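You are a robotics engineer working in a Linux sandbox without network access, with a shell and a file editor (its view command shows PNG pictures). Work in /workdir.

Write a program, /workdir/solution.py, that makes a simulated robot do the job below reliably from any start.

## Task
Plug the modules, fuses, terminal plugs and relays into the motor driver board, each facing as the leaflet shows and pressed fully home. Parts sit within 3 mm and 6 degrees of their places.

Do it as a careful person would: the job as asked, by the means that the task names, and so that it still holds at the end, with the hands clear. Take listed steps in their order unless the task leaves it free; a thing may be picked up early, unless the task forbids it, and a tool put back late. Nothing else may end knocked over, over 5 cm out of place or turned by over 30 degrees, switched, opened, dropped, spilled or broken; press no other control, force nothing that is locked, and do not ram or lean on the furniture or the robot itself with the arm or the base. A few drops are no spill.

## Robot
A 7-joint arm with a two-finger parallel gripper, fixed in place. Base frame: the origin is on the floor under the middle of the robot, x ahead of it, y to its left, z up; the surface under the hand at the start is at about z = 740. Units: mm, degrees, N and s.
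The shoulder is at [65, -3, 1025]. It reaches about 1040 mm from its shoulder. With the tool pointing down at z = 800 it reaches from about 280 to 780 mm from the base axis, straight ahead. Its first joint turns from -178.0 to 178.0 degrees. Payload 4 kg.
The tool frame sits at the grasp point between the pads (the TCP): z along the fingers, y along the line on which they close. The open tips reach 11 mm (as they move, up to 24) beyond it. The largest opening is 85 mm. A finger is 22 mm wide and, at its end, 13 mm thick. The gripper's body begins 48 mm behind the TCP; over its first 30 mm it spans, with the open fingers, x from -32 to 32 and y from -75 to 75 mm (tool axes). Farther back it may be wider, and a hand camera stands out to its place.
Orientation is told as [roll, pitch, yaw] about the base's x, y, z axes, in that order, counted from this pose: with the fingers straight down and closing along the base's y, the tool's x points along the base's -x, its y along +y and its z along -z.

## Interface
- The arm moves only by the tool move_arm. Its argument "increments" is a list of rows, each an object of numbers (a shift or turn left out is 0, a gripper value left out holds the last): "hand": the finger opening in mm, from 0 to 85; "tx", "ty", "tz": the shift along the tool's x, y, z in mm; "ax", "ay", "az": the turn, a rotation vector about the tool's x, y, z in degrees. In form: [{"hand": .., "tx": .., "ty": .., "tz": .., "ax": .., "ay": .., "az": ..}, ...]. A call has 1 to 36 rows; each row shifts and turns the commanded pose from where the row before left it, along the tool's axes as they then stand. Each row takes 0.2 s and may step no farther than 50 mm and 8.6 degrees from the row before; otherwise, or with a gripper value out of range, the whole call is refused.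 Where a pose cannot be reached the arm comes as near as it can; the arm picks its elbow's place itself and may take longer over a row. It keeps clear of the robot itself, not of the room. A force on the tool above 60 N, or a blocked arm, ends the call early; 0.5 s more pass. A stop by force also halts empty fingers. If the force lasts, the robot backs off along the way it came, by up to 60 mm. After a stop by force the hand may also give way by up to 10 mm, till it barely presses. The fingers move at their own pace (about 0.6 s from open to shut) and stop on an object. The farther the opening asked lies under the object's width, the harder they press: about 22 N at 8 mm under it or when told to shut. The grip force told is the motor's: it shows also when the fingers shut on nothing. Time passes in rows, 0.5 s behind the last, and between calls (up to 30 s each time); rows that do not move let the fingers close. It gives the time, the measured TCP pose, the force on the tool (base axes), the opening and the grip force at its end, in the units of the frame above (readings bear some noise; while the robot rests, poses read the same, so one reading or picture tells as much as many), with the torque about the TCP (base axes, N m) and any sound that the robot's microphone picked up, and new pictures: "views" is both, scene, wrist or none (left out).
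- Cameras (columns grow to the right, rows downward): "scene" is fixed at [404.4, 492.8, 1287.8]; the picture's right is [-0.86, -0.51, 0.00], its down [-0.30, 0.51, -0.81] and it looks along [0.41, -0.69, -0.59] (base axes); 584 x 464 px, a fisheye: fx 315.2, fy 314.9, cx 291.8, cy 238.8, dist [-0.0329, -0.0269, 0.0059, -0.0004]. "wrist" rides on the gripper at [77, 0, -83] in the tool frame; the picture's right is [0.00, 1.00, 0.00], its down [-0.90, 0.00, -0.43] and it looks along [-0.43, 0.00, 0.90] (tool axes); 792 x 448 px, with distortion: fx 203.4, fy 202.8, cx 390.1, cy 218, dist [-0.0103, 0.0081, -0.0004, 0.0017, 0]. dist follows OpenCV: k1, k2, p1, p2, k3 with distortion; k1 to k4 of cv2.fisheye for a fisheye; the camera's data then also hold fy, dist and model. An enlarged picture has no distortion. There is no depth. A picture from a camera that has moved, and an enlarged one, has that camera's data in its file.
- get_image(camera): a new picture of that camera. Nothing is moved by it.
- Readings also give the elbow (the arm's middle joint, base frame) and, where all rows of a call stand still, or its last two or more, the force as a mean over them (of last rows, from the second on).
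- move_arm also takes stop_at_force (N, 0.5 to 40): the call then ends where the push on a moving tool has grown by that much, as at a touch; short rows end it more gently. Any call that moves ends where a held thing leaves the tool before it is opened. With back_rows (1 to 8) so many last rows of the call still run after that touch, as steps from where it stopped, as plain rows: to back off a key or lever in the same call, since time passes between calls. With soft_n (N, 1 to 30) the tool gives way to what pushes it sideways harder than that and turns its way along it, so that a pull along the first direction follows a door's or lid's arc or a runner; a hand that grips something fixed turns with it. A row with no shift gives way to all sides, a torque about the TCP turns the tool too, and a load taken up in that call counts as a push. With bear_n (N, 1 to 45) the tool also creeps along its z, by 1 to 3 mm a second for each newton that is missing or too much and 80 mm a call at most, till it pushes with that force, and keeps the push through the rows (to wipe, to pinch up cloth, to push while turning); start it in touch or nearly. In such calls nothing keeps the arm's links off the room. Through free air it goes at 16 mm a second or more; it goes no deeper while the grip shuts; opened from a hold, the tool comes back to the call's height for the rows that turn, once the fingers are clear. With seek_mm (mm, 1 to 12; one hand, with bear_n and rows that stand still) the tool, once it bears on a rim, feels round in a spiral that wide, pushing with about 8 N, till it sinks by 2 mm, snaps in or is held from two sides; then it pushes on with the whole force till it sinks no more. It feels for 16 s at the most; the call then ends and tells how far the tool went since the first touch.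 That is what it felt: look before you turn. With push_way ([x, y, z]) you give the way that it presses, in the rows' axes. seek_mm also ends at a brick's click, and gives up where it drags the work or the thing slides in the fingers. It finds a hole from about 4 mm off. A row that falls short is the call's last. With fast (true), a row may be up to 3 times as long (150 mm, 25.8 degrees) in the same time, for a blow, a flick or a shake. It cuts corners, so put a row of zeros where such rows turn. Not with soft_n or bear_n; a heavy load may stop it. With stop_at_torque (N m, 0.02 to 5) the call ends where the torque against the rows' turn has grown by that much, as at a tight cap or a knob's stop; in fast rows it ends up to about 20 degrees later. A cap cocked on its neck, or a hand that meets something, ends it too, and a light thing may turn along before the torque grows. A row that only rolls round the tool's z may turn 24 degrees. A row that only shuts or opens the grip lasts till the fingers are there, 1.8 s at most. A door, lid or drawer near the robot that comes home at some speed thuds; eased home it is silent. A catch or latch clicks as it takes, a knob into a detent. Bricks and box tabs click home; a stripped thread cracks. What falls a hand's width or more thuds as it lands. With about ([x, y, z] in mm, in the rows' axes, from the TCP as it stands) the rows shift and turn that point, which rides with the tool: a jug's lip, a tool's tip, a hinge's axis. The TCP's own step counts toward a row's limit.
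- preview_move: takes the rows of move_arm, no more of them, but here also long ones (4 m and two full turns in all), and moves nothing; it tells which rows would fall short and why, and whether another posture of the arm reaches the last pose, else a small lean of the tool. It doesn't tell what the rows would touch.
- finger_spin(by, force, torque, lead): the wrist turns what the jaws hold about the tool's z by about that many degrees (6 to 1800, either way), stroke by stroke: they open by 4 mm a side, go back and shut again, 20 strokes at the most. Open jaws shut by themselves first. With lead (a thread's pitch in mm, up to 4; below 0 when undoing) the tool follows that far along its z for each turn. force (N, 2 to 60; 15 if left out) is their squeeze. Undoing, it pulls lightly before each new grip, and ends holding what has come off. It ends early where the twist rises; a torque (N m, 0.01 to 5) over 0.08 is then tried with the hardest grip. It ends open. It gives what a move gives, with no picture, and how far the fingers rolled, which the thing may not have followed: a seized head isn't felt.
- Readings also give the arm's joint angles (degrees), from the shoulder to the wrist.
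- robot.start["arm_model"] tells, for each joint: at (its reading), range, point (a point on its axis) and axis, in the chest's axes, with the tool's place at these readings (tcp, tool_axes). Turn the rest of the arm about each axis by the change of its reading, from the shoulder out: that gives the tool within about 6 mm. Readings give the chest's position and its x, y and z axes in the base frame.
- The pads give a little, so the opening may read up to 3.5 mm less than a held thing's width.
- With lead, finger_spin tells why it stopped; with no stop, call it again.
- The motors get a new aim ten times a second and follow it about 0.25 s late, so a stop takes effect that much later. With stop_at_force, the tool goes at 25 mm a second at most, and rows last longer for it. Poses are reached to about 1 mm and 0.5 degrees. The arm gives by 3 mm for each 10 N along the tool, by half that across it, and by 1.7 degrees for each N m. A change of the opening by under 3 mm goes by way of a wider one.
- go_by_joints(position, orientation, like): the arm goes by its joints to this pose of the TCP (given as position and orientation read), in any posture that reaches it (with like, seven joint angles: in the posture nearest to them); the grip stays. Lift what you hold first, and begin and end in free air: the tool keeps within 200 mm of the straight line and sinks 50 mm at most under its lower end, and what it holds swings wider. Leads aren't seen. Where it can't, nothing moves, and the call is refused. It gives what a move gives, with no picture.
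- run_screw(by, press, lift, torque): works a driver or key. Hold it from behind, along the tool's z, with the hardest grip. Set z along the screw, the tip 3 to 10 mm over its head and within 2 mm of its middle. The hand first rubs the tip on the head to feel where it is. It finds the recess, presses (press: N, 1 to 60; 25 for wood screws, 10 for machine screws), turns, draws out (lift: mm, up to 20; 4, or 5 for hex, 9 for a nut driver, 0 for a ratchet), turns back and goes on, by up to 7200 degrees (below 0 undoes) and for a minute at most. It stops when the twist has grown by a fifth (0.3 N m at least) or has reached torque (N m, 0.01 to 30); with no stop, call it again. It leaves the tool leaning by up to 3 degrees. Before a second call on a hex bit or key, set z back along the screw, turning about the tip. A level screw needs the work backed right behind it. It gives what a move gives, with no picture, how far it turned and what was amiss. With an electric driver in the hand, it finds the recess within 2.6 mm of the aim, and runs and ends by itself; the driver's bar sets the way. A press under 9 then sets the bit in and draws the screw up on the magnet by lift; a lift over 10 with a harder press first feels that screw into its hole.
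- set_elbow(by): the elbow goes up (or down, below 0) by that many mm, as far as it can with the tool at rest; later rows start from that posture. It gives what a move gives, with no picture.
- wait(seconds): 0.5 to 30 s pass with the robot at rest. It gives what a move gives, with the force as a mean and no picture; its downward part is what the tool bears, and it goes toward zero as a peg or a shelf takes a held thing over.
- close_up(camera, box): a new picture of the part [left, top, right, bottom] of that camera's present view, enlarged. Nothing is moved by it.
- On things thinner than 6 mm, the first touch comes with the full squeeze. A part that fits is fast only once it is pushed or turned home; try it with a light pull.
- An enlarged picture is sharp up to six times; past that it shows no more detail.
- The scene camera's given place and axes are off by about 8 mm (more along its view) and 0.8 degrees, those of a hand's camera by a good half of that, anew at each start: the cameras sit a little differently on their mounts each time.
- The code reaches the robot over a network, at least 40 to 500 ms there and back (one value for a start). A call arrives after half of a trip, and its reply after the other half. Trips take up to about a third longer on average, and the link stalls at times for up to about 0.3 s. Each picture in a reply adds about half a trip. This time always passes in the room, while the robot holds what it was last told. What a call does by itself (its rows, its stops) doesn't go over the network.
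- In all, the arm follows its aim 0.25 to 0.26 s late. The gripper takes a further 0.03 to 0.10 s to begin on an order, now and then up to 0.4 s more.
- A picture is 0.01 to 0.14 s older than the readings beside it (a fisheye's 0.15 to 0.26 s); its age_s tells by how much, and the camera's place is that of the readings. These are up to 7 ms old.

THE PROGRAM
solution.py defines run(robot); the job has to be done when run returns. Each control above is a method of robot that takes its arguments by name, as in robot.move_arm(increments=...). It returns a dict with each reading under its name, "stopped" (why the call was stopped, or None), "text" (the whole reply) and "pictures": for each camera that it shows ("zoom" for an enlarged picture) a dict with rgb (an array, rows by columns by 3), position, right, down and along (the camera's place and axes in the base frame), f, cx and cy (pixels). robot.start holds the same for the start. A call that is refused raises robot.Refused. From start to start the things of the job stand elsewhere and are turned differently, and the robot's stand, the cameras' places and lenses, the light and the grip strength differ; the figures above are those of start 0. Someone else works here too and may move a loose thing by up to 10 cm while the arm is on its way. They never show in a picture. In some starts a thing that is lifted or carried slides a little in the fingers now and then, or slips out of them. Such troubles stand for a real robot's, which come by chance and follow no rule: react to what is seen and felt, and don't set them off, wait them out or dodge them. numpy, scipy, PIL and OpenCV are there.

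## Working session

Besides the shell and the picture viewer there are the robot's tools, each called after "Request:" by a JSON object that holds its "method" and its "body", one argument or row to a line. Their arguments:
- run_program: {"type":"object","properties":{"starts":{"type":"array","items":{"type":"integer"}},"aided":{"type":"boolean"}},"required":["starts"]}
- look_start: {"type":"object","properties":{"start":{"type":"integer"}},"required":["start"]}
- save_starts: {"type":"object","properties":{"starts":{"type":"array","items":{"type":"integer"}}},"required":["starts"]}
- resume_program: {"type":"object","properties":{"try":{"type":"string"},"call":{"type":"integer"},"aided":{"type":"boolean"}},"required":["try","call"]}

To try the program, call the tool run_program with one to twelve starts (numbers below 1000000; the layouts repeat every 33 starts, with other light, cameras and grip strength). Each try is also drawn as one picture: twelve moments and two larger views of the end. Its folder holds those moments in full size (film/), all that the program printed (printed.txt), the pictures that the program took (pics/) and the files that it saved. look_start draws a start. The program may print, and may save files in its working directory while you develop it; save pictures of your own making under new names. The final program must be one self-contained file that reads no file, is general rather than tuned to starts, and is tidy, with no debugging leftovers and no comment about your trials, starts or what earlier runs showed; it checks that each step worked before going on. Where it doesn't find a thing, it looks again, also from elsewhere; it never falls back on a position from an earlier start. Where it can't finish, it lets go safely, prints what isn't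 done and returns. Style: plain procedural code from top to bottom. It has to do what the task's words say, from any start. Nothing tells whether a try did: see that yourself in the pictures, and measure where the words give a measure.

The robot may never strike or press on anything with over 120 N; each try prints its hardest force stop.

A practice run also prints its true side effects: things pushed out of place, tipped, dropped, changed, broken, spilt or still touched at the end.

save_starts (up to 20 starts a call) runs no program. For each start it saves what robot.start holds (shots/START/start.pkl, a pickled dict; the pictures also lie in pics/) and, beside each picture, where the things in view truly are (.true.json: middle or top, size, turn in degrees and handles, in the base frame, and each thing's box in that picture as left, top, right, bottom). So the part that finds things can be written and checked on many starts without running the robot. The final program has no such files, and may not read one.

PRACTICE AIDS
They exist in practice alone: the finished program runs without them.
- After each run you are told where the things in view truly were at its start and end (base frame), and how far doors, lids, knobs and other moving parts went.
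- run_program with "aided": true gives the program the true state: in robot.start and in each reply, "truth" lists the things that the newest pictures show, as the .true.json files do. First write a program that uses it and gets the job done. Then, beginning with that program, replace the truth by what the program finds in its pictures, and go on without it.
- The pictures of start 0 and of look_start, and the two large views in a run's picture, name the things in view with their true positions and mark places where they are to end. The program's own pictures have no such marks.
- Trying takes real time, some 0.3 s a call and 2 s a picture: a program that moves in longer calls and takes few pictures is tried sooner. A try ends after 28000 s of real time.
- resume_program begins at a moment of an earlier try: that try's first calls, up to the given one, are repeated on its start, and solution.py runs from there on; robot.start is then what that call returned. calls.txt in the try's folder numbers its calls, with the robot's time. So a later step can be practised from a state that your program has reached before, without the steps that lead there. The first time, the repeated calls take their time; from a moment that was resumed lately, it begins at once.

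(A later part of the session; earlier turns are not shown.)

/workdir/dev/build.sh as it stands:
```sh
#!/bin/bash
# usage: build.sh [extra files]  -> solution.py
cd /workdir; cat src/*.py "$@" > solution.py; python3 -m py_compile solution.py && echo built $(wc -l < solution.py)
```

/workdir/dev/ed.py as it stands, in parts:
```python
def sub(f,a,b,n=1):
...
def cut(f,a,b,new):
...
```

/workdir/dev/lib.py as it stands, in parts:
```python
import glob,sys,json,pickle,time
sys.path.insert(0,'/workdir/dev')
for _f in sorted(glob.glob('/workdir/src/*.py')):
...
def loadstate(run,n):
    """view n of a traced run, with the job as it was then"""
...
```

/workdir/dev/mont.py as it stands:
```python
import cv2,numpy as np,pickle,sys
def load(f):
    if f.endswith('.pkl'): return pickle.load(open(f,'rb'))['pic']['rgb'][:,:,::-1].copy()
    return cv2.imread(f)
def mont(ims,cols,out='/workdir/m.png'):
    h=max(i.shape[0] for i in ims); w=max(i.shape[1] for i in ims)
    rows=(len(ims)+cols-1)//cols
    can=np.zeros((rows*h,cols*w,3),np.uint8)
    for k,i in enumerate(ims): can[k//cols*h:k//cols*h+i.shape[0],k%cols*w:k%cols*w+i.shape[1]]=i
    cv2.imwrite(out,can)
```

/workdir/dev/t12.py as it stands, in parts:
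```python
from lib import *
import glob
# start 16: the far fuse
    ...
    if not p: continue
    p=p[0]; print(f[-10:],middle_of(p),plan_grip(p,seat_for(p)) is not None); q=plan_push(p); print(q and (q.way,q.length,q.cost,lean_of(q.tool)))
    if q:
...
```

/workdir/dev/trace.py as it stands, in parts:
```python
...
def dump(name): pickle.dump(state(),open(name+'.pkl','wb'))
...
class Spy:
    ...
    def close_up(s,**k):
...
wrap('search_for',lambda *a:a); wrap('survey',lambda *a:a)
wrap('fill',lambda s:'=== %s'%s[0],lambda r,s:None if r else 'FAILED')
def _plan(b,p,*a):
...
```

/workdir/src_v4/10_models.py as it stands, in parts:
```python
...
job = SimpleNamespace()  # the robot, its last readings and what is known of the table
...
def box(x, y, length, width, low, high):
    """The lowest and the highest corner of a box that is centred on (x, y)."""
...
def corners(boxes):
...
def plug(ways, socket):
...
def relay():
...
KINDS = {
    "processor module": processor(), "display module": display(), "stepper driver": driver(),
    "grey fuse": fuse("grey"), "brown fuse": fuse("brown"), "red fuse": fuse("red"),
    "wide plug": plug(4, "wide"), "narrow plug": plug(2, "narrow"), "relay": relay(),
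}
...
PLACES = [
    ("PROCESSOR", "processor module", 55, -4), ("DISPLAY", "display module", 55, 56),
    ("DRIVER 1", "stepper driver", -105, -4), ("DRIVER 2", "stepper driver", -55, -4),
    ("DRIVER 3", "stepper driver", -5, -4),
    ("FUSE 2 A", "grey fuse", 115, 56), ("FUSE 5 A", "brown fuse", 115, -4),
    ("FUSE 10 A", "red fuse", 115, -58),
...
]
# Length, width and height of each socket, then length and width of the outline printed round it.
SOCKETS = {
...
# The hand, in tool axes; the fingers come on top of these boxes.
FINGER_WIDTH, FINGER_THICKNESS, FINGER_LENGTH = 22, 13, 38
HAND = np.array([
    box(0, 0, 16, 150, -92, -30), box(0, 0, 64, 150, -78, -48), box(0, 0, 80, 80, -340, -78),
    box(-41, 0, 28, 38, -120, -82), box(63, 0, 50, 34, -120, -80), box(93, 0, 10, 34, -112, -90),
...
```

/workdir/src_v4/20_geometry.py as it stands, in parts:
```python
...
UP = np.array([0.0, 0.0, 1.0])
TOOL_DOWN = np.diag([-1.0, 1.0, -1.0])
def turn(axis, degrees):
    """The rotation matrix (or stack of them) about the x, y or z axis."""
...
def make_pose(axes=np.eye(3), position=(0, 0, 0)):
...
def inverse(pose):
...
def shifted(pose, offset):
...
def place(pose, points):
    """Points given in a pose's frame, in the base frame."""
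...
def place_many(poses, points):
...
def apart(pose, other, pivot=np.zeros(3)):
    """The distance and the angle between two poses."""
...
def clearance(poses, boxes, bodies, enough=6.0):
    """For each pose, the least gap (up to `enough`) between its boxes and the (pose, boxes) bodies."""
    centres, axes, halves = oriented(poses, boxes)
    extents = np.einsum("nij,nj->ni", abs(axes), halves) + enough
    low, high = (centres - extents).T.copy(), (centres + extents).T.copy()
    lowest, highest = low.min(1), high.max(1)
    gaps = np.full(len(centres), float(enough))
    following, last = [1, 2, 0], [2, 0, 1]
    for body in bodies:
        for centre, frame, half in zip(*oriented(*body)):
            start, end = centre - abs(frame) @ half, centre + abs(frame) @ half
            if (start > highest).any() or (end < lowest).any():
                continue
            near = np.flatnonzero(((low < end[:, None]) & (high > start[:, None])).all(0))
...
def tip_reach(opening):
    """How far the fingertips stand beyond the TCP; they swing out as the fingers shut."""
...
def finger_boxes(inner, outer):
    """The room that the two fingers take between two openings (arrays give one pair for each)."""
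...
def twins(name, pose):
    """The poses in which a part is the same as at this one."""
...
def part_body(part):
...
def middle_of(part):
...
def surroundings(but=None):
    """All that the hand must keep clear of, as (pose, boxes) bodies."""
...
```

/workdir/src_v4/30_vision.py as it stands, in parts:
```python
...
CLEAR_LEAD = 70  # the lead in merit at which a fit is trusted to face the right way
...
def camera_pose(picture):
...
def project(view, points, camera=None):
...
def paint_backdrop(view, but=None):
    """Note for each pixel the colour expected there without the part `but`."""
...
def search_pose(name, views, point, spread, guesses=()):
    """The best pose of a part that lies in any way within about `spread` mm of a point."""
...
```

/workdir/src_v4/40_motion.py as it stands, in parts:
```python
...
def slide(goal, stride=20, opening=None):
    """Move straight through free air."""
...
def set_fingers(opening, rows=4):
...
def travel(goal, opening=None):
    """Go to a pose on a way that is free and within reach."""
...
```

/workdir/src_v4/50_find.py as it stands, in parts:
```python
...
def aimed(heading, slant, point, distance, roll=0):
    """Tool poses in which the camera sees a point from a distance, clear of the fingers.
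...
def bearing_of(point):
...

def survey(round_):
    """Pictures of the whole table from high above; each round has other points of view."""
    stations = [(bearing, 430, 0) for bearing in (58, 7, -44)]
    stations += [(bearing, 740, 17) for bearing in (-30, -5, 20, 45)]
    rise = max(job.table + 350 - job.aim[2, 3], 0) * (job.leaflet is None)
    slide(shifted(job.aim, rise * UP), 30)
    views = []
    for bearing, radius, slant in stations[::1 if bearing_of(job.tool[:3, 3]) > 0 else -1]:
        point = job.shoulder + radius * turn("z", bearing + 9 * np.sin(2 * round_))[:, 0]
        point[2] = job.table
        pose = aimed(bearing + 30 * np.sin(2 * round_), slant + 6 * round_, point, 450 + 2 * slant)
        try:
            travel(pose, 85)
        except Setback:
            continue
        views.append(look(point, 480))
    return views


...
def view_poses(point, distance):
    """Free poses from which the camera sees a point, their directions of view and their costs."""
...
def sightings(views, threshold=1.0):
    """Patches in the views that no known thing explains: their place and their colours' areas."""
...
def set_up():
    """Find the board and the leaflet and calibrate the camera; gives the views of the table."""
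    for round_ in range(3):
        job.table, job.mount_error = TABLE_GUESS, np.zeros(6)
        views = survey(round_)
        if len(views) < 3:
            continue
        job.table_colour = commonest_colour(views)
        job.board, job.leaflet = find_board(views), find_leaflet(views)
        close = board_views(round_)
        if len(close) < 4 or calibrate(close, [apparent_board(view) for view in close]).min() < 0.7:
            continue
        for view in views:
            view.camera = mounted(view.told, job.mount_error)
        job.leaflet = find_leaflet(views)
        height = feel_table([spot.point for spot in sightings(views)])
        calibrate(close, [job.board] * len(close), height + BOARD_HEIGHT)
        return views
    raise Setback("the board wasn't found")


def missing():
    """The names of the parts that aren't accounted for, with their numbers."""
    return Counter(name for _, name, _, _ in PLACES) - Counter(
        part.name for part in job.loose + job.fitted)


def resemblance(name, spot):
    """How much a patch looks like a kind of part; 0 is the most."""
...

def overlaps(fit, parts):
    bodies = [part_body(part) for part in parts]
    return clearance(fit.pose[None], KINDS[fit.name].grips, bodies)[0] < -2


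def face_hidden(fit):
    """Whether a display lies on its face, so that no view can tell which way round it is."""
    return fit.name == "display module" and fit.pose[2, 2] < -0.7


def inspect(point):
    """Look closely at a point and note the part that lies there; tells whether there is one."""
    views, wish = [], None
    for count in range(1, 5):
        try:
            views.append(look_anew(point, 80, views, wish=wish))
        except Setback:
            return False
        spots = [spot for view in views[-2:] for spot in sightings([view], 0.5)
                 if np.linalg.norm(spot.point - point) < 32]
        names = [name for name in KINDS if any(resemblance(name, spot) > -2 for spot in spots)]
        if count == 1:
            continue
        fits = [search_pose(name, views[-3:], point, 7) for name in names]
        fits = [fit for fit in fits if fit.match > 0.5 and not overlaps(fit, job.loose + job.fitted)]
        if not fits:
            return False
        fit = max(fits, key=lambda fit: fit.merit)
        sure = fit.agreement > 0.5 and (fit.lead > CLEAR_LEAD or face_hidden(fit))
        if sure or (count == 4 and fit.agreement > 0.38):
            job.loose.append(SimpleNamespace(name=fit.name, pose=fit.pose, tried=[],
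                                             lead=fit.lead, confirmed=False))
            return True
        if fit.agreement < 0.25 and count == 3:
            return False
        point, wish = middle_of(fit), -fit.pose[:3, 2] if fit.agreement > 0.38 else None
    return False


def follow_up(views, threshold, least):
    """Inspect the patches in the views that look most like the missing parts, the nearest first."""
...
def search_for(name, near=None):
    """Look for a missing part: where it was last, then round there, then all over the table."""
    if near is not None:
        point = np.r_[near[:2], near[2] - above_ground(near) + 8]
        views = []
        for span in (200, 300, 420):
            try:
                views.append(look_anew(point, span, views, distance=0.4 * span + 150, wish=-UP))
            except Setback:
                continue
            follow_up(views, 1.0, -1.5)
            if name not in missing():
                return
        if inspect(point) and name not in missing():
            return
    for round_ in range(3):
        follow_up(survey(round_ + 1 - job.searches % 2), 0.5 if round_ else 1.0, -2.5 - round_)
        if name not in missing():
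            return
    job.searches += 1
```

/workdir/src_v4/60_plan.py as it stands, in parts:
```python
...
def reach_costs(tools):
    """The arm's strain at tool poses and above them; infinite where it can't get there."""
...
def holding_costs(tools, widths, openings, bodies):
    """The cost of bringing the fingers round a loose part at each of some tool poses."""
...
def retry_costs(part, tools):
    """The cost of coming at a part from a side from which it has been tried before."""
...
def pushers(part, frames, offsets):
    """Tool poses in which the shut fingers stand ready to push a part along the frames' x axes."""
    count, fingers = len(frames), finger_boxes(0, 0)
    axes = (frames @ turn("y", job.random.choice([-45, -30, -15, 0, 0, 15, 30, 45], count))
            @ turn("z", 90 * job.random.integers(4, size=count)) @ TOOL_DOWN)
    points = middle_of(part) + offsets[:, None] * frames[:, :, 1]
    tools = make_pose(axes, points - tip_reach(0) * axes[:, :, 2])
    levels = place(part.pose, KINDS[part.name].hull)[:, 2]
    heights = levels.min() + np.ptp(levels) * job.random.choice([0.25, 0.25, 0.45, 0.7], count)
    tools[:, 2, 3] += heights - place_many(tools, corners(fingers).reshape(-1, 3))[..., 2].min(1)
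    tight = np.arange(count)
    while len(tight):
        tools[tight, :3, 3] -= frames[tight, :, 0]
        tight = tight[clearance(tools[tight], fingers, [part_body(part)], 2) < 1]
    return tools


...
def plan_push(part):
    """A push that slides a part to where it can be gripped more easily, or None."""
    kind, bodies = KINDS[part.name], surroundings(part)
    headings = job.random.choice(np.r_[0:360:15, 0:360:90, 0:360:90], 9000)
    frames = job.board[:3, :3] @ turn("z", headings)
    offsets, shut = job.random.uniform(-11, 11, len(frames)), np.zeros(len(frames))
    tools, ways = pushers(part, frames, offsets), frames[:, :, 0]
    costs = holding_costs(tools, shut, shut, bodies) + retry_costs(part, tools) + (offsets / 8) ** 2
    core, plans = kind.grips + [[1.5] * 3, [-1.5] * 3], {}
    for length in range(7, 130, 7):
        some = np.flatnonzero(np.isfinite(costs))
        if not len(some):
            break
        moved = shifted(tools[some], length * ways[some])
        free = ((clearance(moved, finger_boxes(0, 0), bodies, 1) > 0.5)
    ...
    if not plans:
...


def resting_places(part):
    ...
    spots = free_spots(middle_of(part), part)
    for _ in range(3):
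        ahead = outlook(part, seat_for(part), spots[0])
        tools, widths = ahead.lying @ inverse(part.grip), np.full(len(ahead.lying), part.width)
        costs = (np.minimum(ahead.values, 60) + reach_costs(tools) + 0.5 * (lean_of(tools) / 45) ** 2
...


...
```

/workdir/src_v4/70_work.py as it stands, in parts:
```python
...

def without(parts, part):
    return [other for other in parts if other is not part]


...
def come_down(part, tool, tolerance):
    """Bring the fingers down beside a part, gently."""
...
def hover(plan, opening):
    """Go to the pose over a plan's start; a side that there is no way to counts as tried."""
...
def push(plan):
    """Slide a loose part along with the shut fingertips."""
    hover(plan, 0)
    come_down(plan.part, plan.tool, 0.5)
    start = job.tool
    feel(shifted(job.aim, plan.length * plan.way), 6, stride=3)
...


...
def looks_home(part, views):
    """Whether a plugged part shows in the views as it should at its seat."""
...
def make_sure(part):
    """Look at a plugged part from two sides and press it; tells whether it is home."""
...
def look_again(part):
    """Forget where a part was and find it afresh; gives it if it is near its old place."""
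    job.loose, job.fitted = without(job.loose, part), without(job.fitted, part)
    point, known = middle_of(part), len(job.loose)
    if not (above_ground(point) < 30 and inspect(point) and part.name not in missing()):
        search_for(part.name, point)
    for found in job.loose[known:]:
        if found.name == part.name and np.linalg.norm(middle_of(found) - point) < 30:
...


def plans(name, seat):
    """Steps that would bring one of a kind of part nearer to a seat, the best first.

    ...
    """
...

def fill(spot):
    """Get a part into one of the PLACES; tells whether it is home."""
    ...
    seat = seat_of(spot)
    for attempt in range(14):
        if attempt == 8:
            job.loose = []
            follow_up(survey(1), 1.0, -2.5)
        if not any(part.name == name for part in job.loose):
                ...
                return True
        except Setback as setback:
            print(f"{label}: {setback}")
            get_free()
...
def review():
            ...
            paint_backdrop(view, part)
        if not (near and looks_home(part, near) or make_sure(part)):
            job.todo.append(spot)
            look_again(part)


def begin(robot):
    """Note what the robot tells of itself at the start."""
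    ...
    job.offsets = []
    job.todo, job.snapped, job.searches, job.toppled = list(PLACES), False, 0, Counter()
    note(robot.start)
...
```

```bash
cd /workdir/dev; export OMP_NUM_THREADS=1; cat > /tmp/e1.py <<'E'
import sys; sys.path.insert(0,'/workdir/dev')
from ed import *
sub('src/10_models.py','''"wide plug": plug(4, "wide"), "narrow plug": plug(2, "narrow"), "relay": relay(),''','''"narrow plug": plug(2, "narrow"), "wide plug": plug(4, "wide"), "relay": relay(),''')
cut('src/50_find.py','def overlaps(','def face_hidden','''def identify(views, point):
    """The kind and pose of the part that the views show at a point; None if they show none."""
    spots = [spot for view in views[-2:] for spot in sightings([view], 0.5)
             if np.linalg.norm(spot.point - point) < 32]
    colours = {KINDS[name].colour for name in KINDS for spot in spots if resemblance(name, spot) > -2}
    fits = {}
    for name in [name for name in KINDS if KINDS[name].colour in colours]:
        guesses = []
        if name == "wide plug":  # either end of it looks like the narrow plug
            guesses = fits["narrow plug"].pose @ make_pose(position=[[-5.06, 0, 0], [5.06, 0, 0]])
        fit = fits[name] = search_pose(name, views, point, 7, guesses)
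        known = [part_body(part) for part in job.loose + job.fitted]
        fit.overlaps = clearance(fit.pose[None], KINDS[name].grips, known)[0] < -2
        fit.floats = clearance(fit.pose[None], KINDS[name].solid, surroundings())[0] > 4
    return max((fit for fit in fits.values() if fit.match > 0.5 and not fit.overlaps),
               key=lambda fit: fit.merit - 300 * fit.floats, default=None)


''')
cut('src/50_find.py','        spots = [spot for view in views[-2:] for spot in sightings([view], 0.5)\n                 if','        if sure or','''        if count == 1:
            continue
        fit = identify(views[-3:], point)
        if fit is None:
            return False
        sure = fit.agreement > 0.5 and (fit.lead > CLEAR_LEAD or face_hidden(fit)) and not fit.floats
''')
cut('src/50_find.py','    for round_ in range(3):\n        follow_up(survey(round_ + 1',None,'''    for round_ in range(3):
        counts = Counter(part.name for part in job.loose + job.fitted)
        job.loose = [part for part in job.loose if counts[part.name] <= NEEDED[part.name]]
        follow_up(survey(), 0.5 if round_ else 1.0, -2.5 - round_)
        if name not in missing():
            return
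''')
sub('src/50_find.py','''    """Look for a missing part: where it was last, then round there, then all over the table."""''','''    """Look for a missing part: where it was last, then round there, then all over the table.

    If more parts of a kind are noted than there are, one is mistaken; they are all found anew.
    """''')
sub('src/50_find.py','''    return Counter(name for _, name, _, _ in PLACES) - Counter(
        part.name for part in job.loose + job.fitted)''','''    return NEEDED - Counter(part.name for part in job.loose + job.fitted)''')
sub('src/10_models.py','''# Length, width and height of each socket,''','''NEEDED = Counter(name for _, name, _, _ in PLACES)
# Length, width and height of each socket,''')
cut('src/50_find.py','def survey(round_)','        try:\n            travel(pose, 85)','''def survey():
    """Pictures of the whole table from high above, from other points of view each time."""
    stations = [(bearing, 430, 0) for bearing in (58, 7, -44)]
    stations += [(bearing, 740, 17) for bearing in (-30, -5, 20, 45)]
    swing, lean = np.sin(2 * job.surveys), 6 * (job.surveys % 3)
    job.surveys += 1
    rise = max(job.table + 350 - job.aim[2, 3], 0) * (job.leaflet is None)
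    slide(shifted(job.aim, rise * UP), 30)
    views = []
    for bearing, radius, slant in stations[::1 if bearing_of(job.tool[:3, 3]) > 0 else -1]:
        point = job.shoulder + radius * turn("z", bearing + 9 * swing)[:, 0]
        point[2] = job.table
        pose = aimed(bearing + 30 * swing, slant + lean, point, 450 + 2 * slant)
''')
sub('src/50_find.py','views = survey(round_)','views = survey()')
sub('src/70_work.py','follow_up(survey(1), 1.0, -2.5)','follow_up(survey(), 1.0, -2.5)')
sub('src/70_work.py','job.snapped, job.searches, job.toppled','job.snapped, job.surveys, job.toppled')
cut('src/60_plan.py','''    """Tool poses in which the shut fingers stand ready''','    points = middle_of(part) + offsets','''    """Tool poses in which the shut fingers stand ready to push a part along the frames' x axes.

    Leaning fingers trail behind the hand and push with their flat side, or they would ride up.
    """
    count, fingers = len(frames), finger_boxes(0, 0)
    leans, quarters = job.random.choice([0, 0, 15, 30], count), job.random.integers(4, size=count)
    axes = frames @ turn("y", leans) @ turn("z", np.where(leans > 0, 180, 90) * quarters) @ TOOL_DOWN
''')
sub('src/60_plan.py','job.random.choice([0.25, 0.25, 0.45, 0.7], count)','job.random.choice([0.15, 0.25, 0.45, 0.7], count)')
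cut('src/70_work.py','    for found in job.loose[known:]:','def plans(','''    found = min((other for other in job.loose if other.name == part.name and id(other) not in known),
                key=lambda other: np.linalg.norm(middle_of(other) - point), default=None)
    if found is not None:
        found.pose = min(twins(part.name, found.pose), key=lambda pose: apart(pose, part.pose)[1])
        found.tried, found.confirmed = part.tried, apart(found.pose, part.pose)[0] < 2.5
    return found


''')
sub('src/70_work.py','point, known = middle_of(part), len(job.loose)','point, known = middle_of(part), list(job.loose)')
sub('src/70_work.py','''(other for other in job.loose if other.name == part.name and id(other) not in known),''','''(other for other in without(job.loose, *known) if other.name == part.name),''')
sub('src/70_work.py','''def without(parts, part):
    return [other for other in parts if other is not part]''','''def without(parts, *excepted):
    return [part for part in parts if not any(part is other for other in excepted)]''')
sub('src/70_work.py','gives it if it is near its old place."""','gives it, or None if it is lost."""')
sub('src/70_work.py','def fill(spot):','def fill(spot, attempts):')
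sub('src/70_work.py','for attempt in range(14):','for attempt in range(attempts):')
sub('src/70_work.py','''        for _ in range(3):
            for spot in list(job.todo):
                if fill(spot):''','''        for attempts in (16, 8, 5):
            for spot in list(job.todo):
                if fill(spot, attempts):''')
sub('dev/trace.py',"lambda s:'=== %s'%s[0],lambda r,s:None","lambda s,n:'=== %s'%s[0],lambda r,s,n:None")
E
python3 /tmp/e1.py; cat > q7.py <<'E'
from lib import *
vs=[loadstate('022_start16',n) for n in (264,265)]
for v in vs: paint_backdrop(v)
t=time.time(); f=identify(vs,np.array([629.,4,749])); print(f.name,middle_of(f),f.pose[2,:3],f.agreement,f.match,f.lead,f.merit,f.floats,time.time()-t)
E
python3 q7.py; python3 t12.py
```

```text
wide plug [628.52   3.87 763.82] [ 1.  0. -0.] 0.6597510373443983 2.0805856252847743 171.44809935947728 942.165202616525 False 7.837343215942383
plan06.pkl [825.02 220.29 740.86] False
None
plan07.pkl [825.02 220.29 740.86] False
None
plan08.pkl [825.02 220.29 740.86] False
None
plan09.pkl [825.02 220.29 740.86] False
None
```

```bash
cd /workdir/dev; export OMP_NUM_THREADS=1; cat > t13.py <<'E'
from lib import *
f='/workdir/runs/019_start16/plan06.pkl'
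for k,x in pickle.load(open(f,'rb')).items(): setattr(job,k,x)
job.random=np.random.default_rng(0); job.held=None
for p in job.loose: p.tried=[]; print(p.name,middle_of(p))
p=[p for p in job.loose if p.name=='grey fuse'][0]
print('leaflet',job.leaflet[:3,3],np.degrees(np.arctan2(job.leaflet[1,0],job.leaflet[0,0])),'fuse in leaflet frame',place(inverse(job.leaflet),middle_of(p)),'axes',(inverse(job.leaflet)@p.pose)[:3,:3])
print('shoulder',job.shoulder)
# all shut-finger orientations that can stand beside the fuse
rng=np.random.default_rng(0); n=60000
az=rng.uniform(0,360,n); lean=rng.uniform(0,65,n); roll=rng.uniform(0,360,n)
axes=turn('z',az)@turn('y',-lean)@turn('z',roll)@TOOL_DOWN
pts=middle_of(p)+np.c_[rng.uniform(-20,20,(n,2)),np.zeros(n)]
tools=make_pose(axes,pts-tip_reach(0)*axes[:,:,2]); fingers=finger_boxes(0,0)
tools[:,2,3]+=job.table+1-place_many(tools,corners(fingers).reshape(-1,3))[...,2].min(1)
sh=np.zeros(n); r=np.isfinite(reach_costs(tools)); c=holding_costs(tools,sh,sh,surroundings(p)); ok=np.isfinite(c)
print(r.mean(),ok.mean())
print(np.histogram2d(lean[r],(az[r]+180)%360-180,bins=[np.arange(0,66,5),np.arange(-180,181,20)])[0].astype(int))
print(np.histogram2d(lean[ok],(az[ok]+180)%360-180,bins=[np.arange(0,66,5),np.arange(-180,181,20)])[0].astype(int))
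E
python3 t13.py; ls ../shots/16/pics
```

```text
brown fuse [ 426.54 -331.62  742.13]
stepper driver [ 458.27 -224.08  746.44]
relay [ 553.11 -199.57  752.84]
wide plug [ 618.66 -196.52  749.32]
wide plug [364.07 -63.51 750.06]
red fuse [463.19  92.23 742.31]
relay [419.73 126.77 760.87]
narrow plug [370.67 184.9  749.12]
wide plug [525.19 211.34 753.44]
relay [727.37 203.2  760.03]
grey fuse [825.02 220.29 740.86]
stepper driver [376.09 297.85 748.83]
leaflet [750.13 -43.24 739.21] -89.50424804684161 fuse in leaflet frame [-262.86   77.16    1.65] axes [[-0.84  0.01  0.54]
 [-0.54 -0.01 -0.84]
 [-0.   -1.    0.01]]
shoulder [  60.1    0.  1024.8]
0.2524 0.011566666666666666
[[  0   0   0   0   0   0   0   0   0   0   0   0   0   0   0   0   0   0]
 [  0   0   0   0   0   0   0   0   0   0   0   0   0   0   0   0   0   0]
 [  0   0   0   0   0   0   0   8  45  89  94  34   1   0   0   0   0   0]
 [  0   0   0   0   0   0   0  68 211 239 237 169  27   0   0   0   0   0]
 [  0   0   0   0   0   0   9 139 258 231 269 234  91   0   0   0   0   0]
 [  0   0   0   0   0   0  31 209 267 245 293 268 170   2   0   0   0   0]
 [  0   0   0   0   0   0  58 247 271 273 270 226 186   6   0   0   0   0]
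 [  0   0   0   0   0   0  80 262 248 233 245 264 209   8   0   0   0   0]
 [  0   0   0   0   0   0 111 237 251 243 246 240 226  12   0   0   0   0]
 [  0   0   0   0   0   0 107 256 249 290 266 250 275  20   0   0   0   0]
 [  0   0   0   0   0   0 108 264 251 288 262 250 236  22   0   0   0   0]
 [  0   0   0   0   0   0  95 225 274 249 228 237 261  12   0   0   0   0]
 [  0   0   0   0   0   0  84 252 227 264 264 233 240  15   0   0   0   0]]
[[  0   0   0   0   0   0   0   0   0   0   0   0   0   0   0   0   0   0]
 [  0   0   0   0   0   0   0   0   0   0   0   0   0   0   0   0   0   0]
 [  0   0   0   0   0   0   0   1   1   2   0   0   0   0   0   0   0   0]
 [  0   0   0   0   0   0   0   4  19   4   0   0   0   0   0   0   0   0]
 [  0   0   0   0   0   0   4  28  11   6   0   0   0   0   0   0   0   0]
 [  0   0   0   0   0   0  17  75  11   0   0   0   0   0   0   0   0   0]
 [  0   0   0   0   0   0  21  77  14   3   0   0   0   0   0   0   0   0]
 [  0   0   0   0   0   0  53 103  11   0   0   0   0   0   0   0   0   0]
 [  0   0   0   0   0   0  53  45   6   0   0   0   0   0   0   0   0   0]
 [  0   0   0   0   0   0  36  40   6   0   0   0   0   0   0   0   0   0]
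 [  0   0   0   0   0   0  14  22   2   0   0   0   0   0   0   0   0   0]
 [  0   0   0   0   0   0   3   1   1   0   0   0   0   0   0   0   0   0]
 [  0   0   0   0   0   0   0   0   0   0   0   0   0   0   0   0   0   0]]
000_scene.json
000_scene.png
000_scene.true.json
000_wrist.json
000_wrist.png
000_wrist.true.json
```

View /workdir/shots/16/pics/000_scene.png

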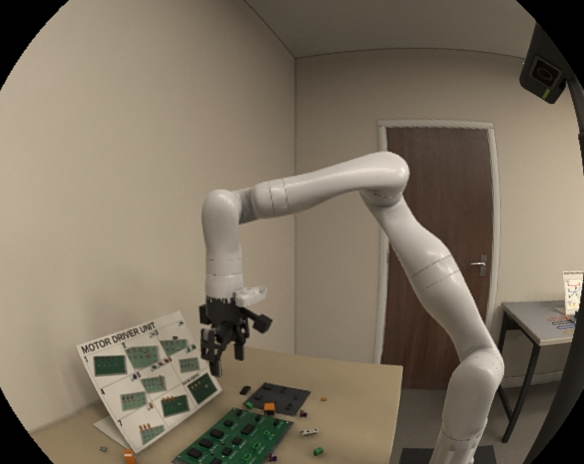

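```bash
cd /workdir/dev; export OMP_NUM_THREADS=1; cat > /tmp/e2.py <<'E'
import sys; sys.path.insert(0,'/workdir/dev')
from ed import *
cut('src/60_plan.py','''    leans, quarters = job''','    tools = make_pose(axes, points - tip_reach(0)','''    leans = job.random.choice([0, 0, 15, 30], count)
    sways = job.random.choice([0, 0, -12, 12, -24, 24], count)
    rolls = np.where((leans == 0) & (sways == 0), 90, 180) * job.random.integers(4, size=count)
    axes = frames @ turn("y", leans) @ turn("x", sways) @ turn("z", rolls) @ TOOL_DOWN
    points = middle_of(part) + (offsets + 5 * np.sign(sways))[:, None] * frames[:, :, 1]
''')
sub('src/60_plan.py','''    costs = holding_costs(tools, shut, shut, bodies) + retry_costs(part, tools) + (offsets / 8) ** 2
''','''    costs = holding_costs(tools, shut, shut, bodies) + retry_costs(part, tools)
    costs += (offsets / 8) ** 2 + 4 * abs(tools[:, 2, 1])
''')
sub('src/60_plan.py','0:360:90, 0:360:90], 9000)','0:360:90, 0:360:90], 18000)')
E
python3 /tmp/e2.py; sed -i 's/\[5:9\]/[5:6]/; s/print(q and (q.way,q.length,q.cost,lean_of(q.tool)))/print(q and (q.way,q.length,q.cost,lean_of(q.tool),q.tool[:3,:3]))/' t12.py; time python3 t12.py
sed 's/^import glob/import glob,lib; lib.HAND[1]=box(0,0,64,90,-78,-48); lib.HAND[0]=box(0,0,16,138,-92,-30)/' t12.py > t12b.py; python3 t12b.py
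```

```text
plan06.pkl [825.02 220.29 740.86] False
(array([-1.,  0.,  0.]), 35, np.float64(5.296685322191239), np.float64(37.70655419373303), array([[-0.87,  0.2 ,  0.46],
       [ 0.  ,  0.91, -0.41],
       [-0.5 , -0.35, -0.79]]))
route 21
None
plan06.pkl [825.02 220.29 740.86] False
(array([-0.97,  0.26,  0.  ]), 105, np.float64(4.968965834015377), np.float64(32.10229117081968), array([[-0.84,  0.35,  0.42],
       [ 0.23,  0.92, -0.33],
       [-0.5 , -0.18, -0.85]]))
route 21
('move', np.float64(14.921240981873211))
real	0m12.307s
user	0m11.420s
sys	0m0.624s
```

```bash
cd /workdir; ls runs; cat dev/geo2.py | head -50; cat dev/x_push.py
```

```text
002_start3
003_start3
004_start3
005_start12
005_start4
005_start7
005_start9
006_start3
007_start3
008_start3
009_start3
010_start3
011_start0
011_start4
012_start1
012_start10
012_start11
012_start12
012_start14
012_start16
012_start17
012_start19
012_start2
012_start5
012_start7
012_start9
013_start0
013_start2
014_start0
015_start0
015_start2
016_start0
016_start2
017_start0
018_start0
019_start10
019_start16
019_start5
019_start9
020_start0
021_start0
022_start16
023_start0
from fit import *
from ba import warp
import json
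c,b=pickle.load(open('dev/cal3b.pkl','rb'))
p=L('runs/003_start3/p09_0.pkl')
w,H=warp(p,c,745.36+11.55,729+30,-336+30,720,720,12)
w=cv2.warpAffine(w,cv2.getRotationMatrix2D((360,360),169-90,1),(720,720))[220:500]
g=w[:,:,1]; n,lab,st,ce=cv2.connectedComponentsWithStats((g>85).astype(np.uint8))
print([(((c_-360+[0,220])/12*[1,-1]).round(1).tolist(),(s[2:4]/12).round(1).tolist()) for s,c_ in zip(st,ce) if s[4]<20000])
cv2.imwrite('m2.png',w[:,:,::-1]*2)

def lowest(axes):
    tips=corners(finger_boxes(0,0)).reshape(-1,3)@axes.T
    return tips[tips[:,2]<tips[:,2].min()+.5].mean(0)
def run(robot):
    DEV.t0=time.time(); begin(robot); job.robot=Spy(robot); set_up()
    pt=np.array([470,-30,job.table])
    for lean,quarter in ((0,0),(30,0),(-30,0),(30,90),(45,90),(15,90),(-30,90)):
        axes=turn('z',180)@turn('y',lean)@turn('z',quarter)@TOOL_DOWN; tool=make_pose(axes,pt-lowest(axes))
        try: travel(shifted(tool,60*UP),0)
        except Setback: continue
        slide(shifted(tool,20*UP)); feel(shifted(tool,4*UP),3,4) or feel(shifted(tool,-9*UP),2.5,.7)
        LOG('TOUCH',lean,quarter,(job.tool-tool)[:3,3],job.reading['ft_force'],job.reading['opening']); slide(shifted(tool,60*UP))
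    inspect(np.array([455,6,743.])); p=job.loose[-1]
    for head,lean,quarter,h in ((180,0,0,1.3),(0,0,90,1.3),(180,-30,0,1.3),(0,30,0,1.3),(180,-30,90,1.3),(0,30,90,1.3),(180,-30,90,0),(180,-15,90,1.0)):
        way=turn('z',head)[:,0]; axes=turn('z',head)@turn('y',-lean)@turn('z',quarter+180-head)@TOOL_DOWN
        tool=make_pose(axes,np.r_[middle_of(p)[:2],job.table+h]-lowest(axes))
        while clearance(tool[None],finger_boxes(0,0),[part_body(p)],2)[0]<1.5: tool=shifted(tool,-way)
        try: travel(shifted(tool,60*UP),0)
        except Setback: continue
        come_down(p,tool,.5); F=[]
        for k in range(4): feel(shifted(job.aim,6*way),6,3); F.append('%s z%.1f'%(np.round(job.reading['ft_force']),job.tool[2,3]-tool[2,3]))
        slide(shifted(job.tool,UP-2*way),2); slide(shifted(job.tool,55*UP),10)
        job.loose=[]; m=middle_of(p)
        if not inspect(m+10*way): break
        p=job.loose[-1]; LOG('PUSHED',head,lean,quarter,h,'z.way %.2f'%(axes[:,2]@way),'moved',(middle_of(p)-m).round(1),*F)
```

```bash
cd /workdir; cat > dev/x_hand.py <<'E'

def run(robot):
    begin(robot); job.table=740; job.mount_error=np.zeros(6)
    sc=robot.start['pictures']['scene']; cam=camera_pose(sc); out=[]
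    for k,roll in enumerate((0,180,90,-90)):
        r,d,a=cam[:3,:3].T
        axes=np.c_[np.cross(r,d),r,d]@turn('z',roll)
        tool=make_pose(axes,cam[:3,3]+400*a+50*d)
        try: travel(tool,85)
        except Setback as e: print(roll,e); continue
        for o in (85,28,0):
            set_fingers(o,6)
            p=robot.close_up(camera='scene',box=[292-100,239-80,292+100,239+80])['pictures']['zoom']
            out.append((roll,o,job.tool,job.reading['opening'],dict(p)))
    pickle.dump(out,open('hand.pkl','wb'))
E
dev/build.sh dev/trace.py dev/x_hand.py
```

```text
built 2518
```

Request:
{"method": "run_program", "body": {
  "starts": [0]
}}

```text
start 0: the program ran to its end; ended at 51 s after 32 calls; force stops 0; side effects: none; picture: runs/024_start0/film.png
truly, at the start (base frame, mm): plug-in relay middle [622.0, 499.0, 761.0], turned 155.0 degrees; plug-in relay middle [408.0, 157.0, 761.0], turned -77.0 degrees; plug-in relay middle [775.0, -301.0, 761.0], turned 145.0 degrees; stepper driver middle [441.0, 103.0, 751.0], turned -149.0 degrees; stepper driver middle [743.0, 451.0, 751.0], turned 32.0 degrees; wide terminal plug middle [535.0, 283.0, 751.0], turned 142.0 degrees; wide terminal plug middle [569.0, -75.0, 754.0], turned -158.0 degrees; wide terminal plug middle [715.0, -222.0, 750.0], turned 178.0 degrees; display module middle [461.0, -81.0, 749.0], turned -29.0 degrees; processor module middle [727.0, 256.0, 747.0], turned -156.0 degrees; narrow terminal plug middle [703.0, 472.0, 750.0], turned 19.0 degrees; red blade fuse middle [673.0, 368.0, 746.0], turned -1.0 degrees; brown blade fuse middle [455.0, 6.0, 742.0], turned -87.0 degrees; grey blade fuse middle [468.0, 241.0, 742.0], turned 35.0 degrees
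truly, at the end (base frame, mm): plug-in relay middle [622.0, 499.0, 761.0], turned 155.0 degrees; plug-in relay middle [408.0, 157.0, 761.0], turned -77.0 degrees; plug-in relay middle [775.0, -301.0, 761.0], turned 145.0 degrees; stepper driver middle [441.0, 103.0, 751.0], turned -149.0 degrees; stepper driver middle [743.0, 451.0, 751.0], turned 32.0 degrees; stepper driver middle [699.0, -95.0, 750.0], turned 90.0 degrees; wide terminal plug middle [535.0, 283.0, 751.0], turned 142.0 degrees; wide terminal plug middle [569.0, -75.0, 754.0], turned -158.0 degrees; wide terminal plug middle [715.0, -222.0, 750.0], turned 178.0 degrees; display module middle [461.0, -81.0, 749.0], turned -29.0 degrees; processor module middle [727.0, 256.0, 747.0], turned -156.0 degrees; narrow terminal plug middle [703.0, 472.0, 750.0], turned 19.0 degrees; red blade fuse middle [673.0, 368.0, 746.0], turned -1.0 degrees; brown blade fuse middle [455.0, 6.0, 742.0], turned -87.0 degrees; grey blade fuse middle [468.0, 241.0, 742.0], turned 35.0 degrees; leaflet middle [877.0, 167.0, 873.0], turned -93.0 degrees
```

```bash
cd /workdir/dev; export OMP_NUM_THREADS=1; cat > q8.py <<'E'
from lib import *
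out=pickle.load(open('/workdir/runs/024_start0/hand.pkl','rb')); ims=[]
print([(o[0],o[1]) for o in out], out[0][4]['rgb'].shape)
for roll,o,tool,op,p in out:
    if roll not in (0,90): continue
    v=SimpleNamespace(camera=camera_pose(p),focal=p['f'],centre=np.array([p['cx'],p['cy']]))
    im=(255*(np.asarray(p['rgb'])[:,:,::-1]/255.)**.5).astype(np.uint8).copy()
    # grid in the tool's middle plane
    ax=1 if roll==0 else 0
    for u in range(-80,81,20):
        for z in range(-100,31,10):
            P=np.zeros(3); P[ax]=u; P[2]=z; q=project(v,place(tool,P)).round().astype(int); cv2.circle(im,tuple(q),2 if (u==0 or z==0) else 1,(0,0,255),-1)
    ims.append(im)
cv2.imwrite('/workdir/m.png',np.vstack([np.hstack(ims[:3]),np.hstack(ims[3:6])]) if len(ims)==6 else np.hstack(ims))
E
python3 q8.py
```

```text
[(0, 85), (0, 28), (0, 0), (180, 85), (180, 28), (180, 0), (90, 85), (90, 28), (90, 0), (-90, 85), (-90, 28), (-90, 0)] (584, 584, 3)
```

View /workdir/m.png

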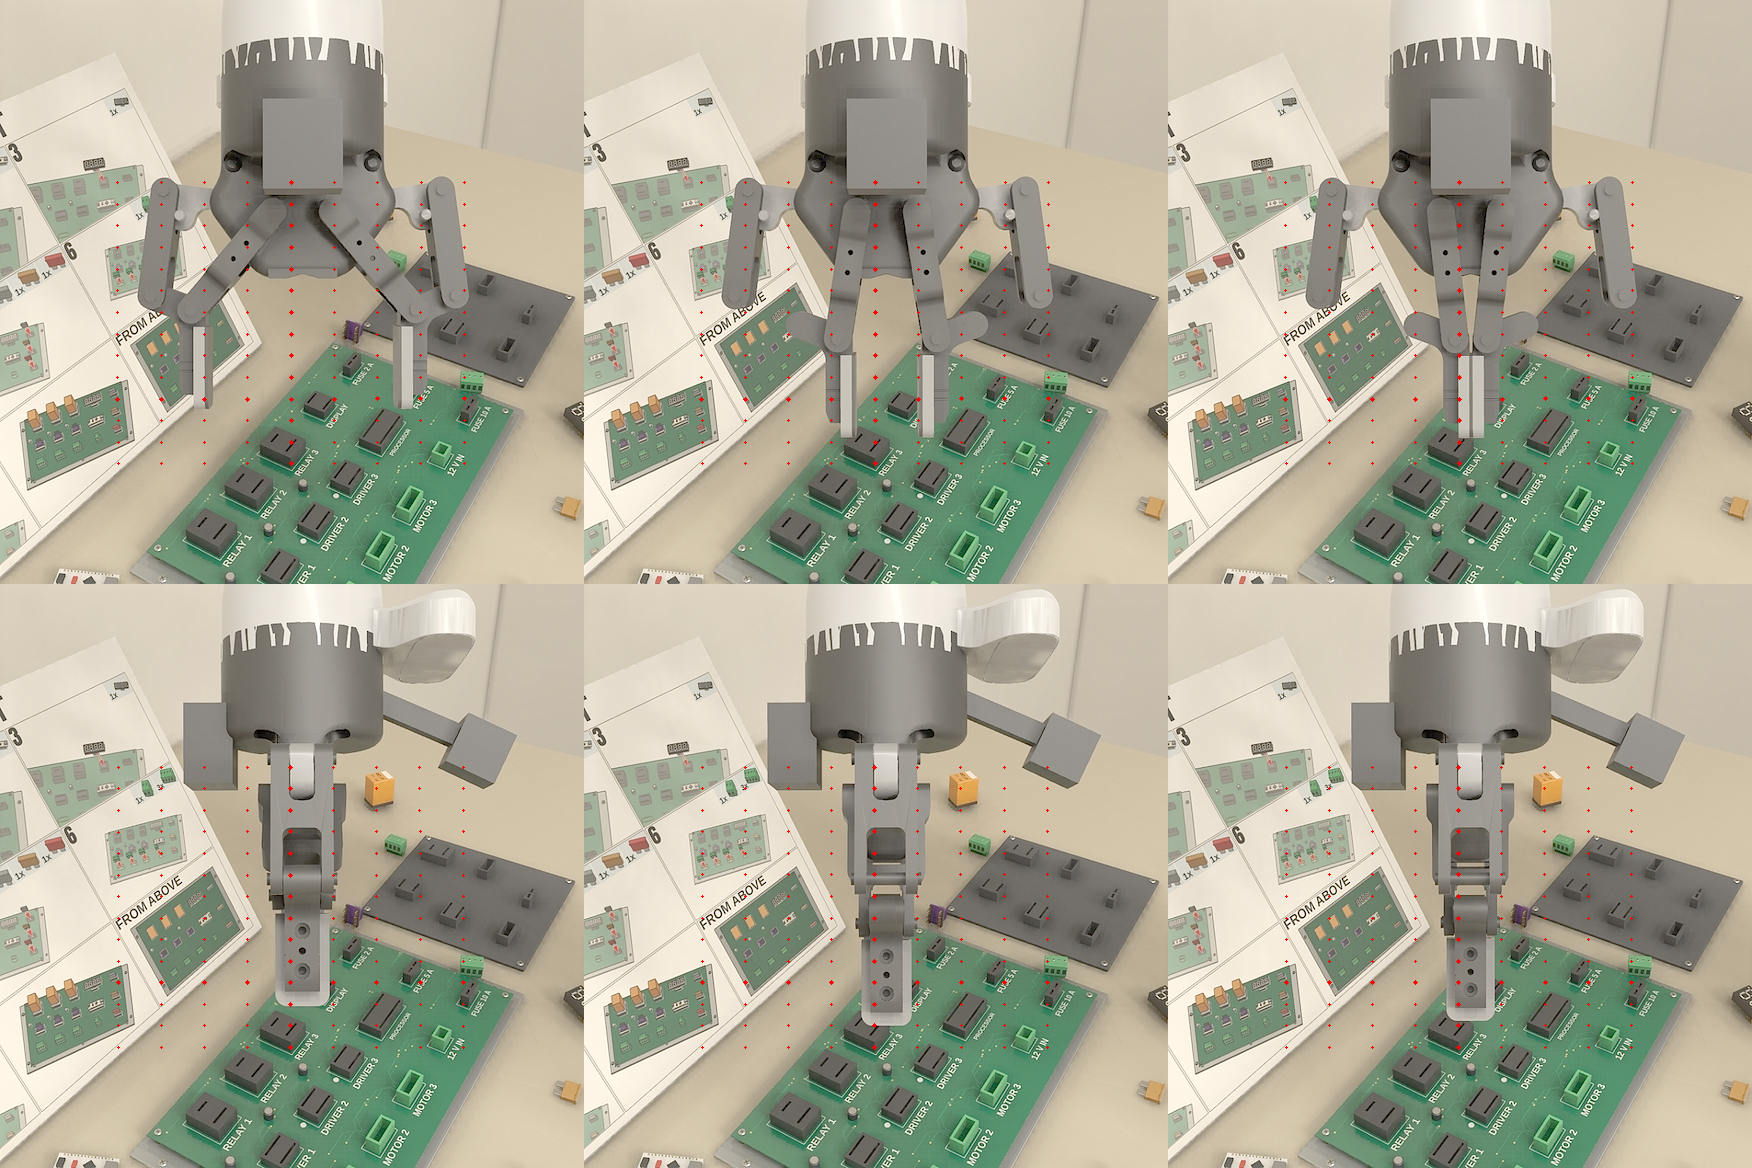

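```bash
cd /workdir/dev; export OMP_NUM_THREADS=1; cat > /tmp/e3.py <<'E'
import sys; sys.path.insert(0,'/workdir/dev')
from ed import *
sub('src/10_models.py','box(0, 0, 16, 150, -92, -30), box(0, 0, 64, 150, -78, -48), box(0, 0, 80, 80, -340, -78),','box(0, 0, 26, 152, -96, -31), box(0, 0, 64, 88, -96, -48), box(0, 0, 80, 80, -340, -78),')
E
python3 /tmp/e3.py; python3 t12.py; sed -i 's/job.random=np.random.default_rng(0)/job.random=np.random.default_rng(int(sys.argv[1]) if sys.argv[1:] else 0)/' t12.py; python3 t12.py 1; python3 t12.py 2
```

```text
plan06.pkl [825.02 220.29 740.86] False
(array([-0.5 ,  0.87,  0.  ]), 56, np.float64(5.901032176489098), np.float64(32.102291170819655), array([[-0.43,  0.8 ,  0.42],
       [ 0.75,  0.58, -0.32],
       [-0.5 ,  0.18, -0.85]]))
route 21
('plug', np.float64(14.827115923459827))
plan06.pkl [825.02 220.29 740.86] False
(array([-0.5 ,  0.87,  0.  ]), 56, np.float64(6.661874319384362), np.float64(32.102291170819655), array([[-0.43,  0.8 ,  0.42],
       [ 0.75,  0.58, -0.32],
       [-0.5 ,  0.18, -0.85]]))
route 21
('plug', np.float64(14.827115923459827))
plan06.pkl [825.02 220.29 740.86] False
(array([-0.5 ,  0.87,  0.  ]), 56, np.float64(6.302109494322071), np.float64(32.102291170819655), array([[-0.43,  0.8 ,  0.42],
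       [ 0.75,  0.58, -0.32],
       [-0.5 ,  0.18, -0.85]]))
route 21
('plug', np.float64(14.827115923459827))
```

```bash
cd /workdir/dev; export OMP_NUM_THREADS=1; cat > /tmp/e4.py <<'E'
import sys; sys.path.insert(0,'/workdir/dev')
from ed import *
sub('src/70_work.py','''    hover(plan, 0)
    come_down(plan.part, plan.tool, 0.5)
''','''    hover(plan, 0)
    come_down(plan.part, shifted(plan.tool, -TAPER * abs(plan.tool[2, 1]) * UP), 0.5)
''')
sub('src/10_models.py','''FINGER_WIDTH, FINGER_THICKNESS, FINGER_LENGTH = 22, 13, 38
''','''FINGER_WIDTH, FINGER_THICKNESS, FINGER_LENGTH = 22, 13, 38
TAPER = 5  # how much thinner a finger is at its very tip
''')
sub('src/20_geometry.py','lowest, highest = low.min(1), high.max(1)','lowest, highest = low.min(1, initial=np.inf), high.max(1, initial=-np.inf)')
sub('src/70_work.py','''        except Setback as setback:
            print(f"{label}''','''        except (Setback, job.robot.Refused) as setback:
            print(f"{label}''')
sub('src/70_work.py','''        if not (near and looks_home(part, near) or make_sure(part)):
            job.todo.append(spot)
            look_again(part)
''','''        try:
            home = near and looks_home(part, near) or make_sure(part)
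        except Setback:
            home = False
        if not home:
            job.todo.append(spot)
            look_again(part)
''')
E
python3 /tmp/e4.py; cat > t14.py <<'E'
from lib import *
loadstate('022_start16',264)
print(view_poses(np.array([2000.,0,750]),190)[0].shape)
E
python3 t14.py; cd ..; dev/build.sh dev/trace.py; cat dev/summ.sh
```

```text
(0, 4, 4)
built 2508
#!/bin/bash
# usage: summ.sh runprefix
for d in /workdir/runs/$1*; do echo "##### $(basename $d) plans $(grep -c 'plan_' $d/log.txt)"; awk '/=== /{sec=$0; sub(/.*=== /,"",sec)} /SETBACK|NOTHING|NONE|FALSE|DOUBT|FAILED|UNWIND|HEARD|press_home|push_in -> False|snap False|plan_push|search_for|survey \([1-9]|END|Traceback|Error|shift_seen -> None|make_sure -> False|missing \{.+\}/{l=$0; gsub(/  +/," ",l); k=l; sub(/^ *[0-9.]+/,"",k); if(k==prev){n++} else {if(n)print "   (x" n+1 ")"; n=0; print "[" sec "]" substr(l,1,170)}; prev=k}' $d/log.txt; done
```

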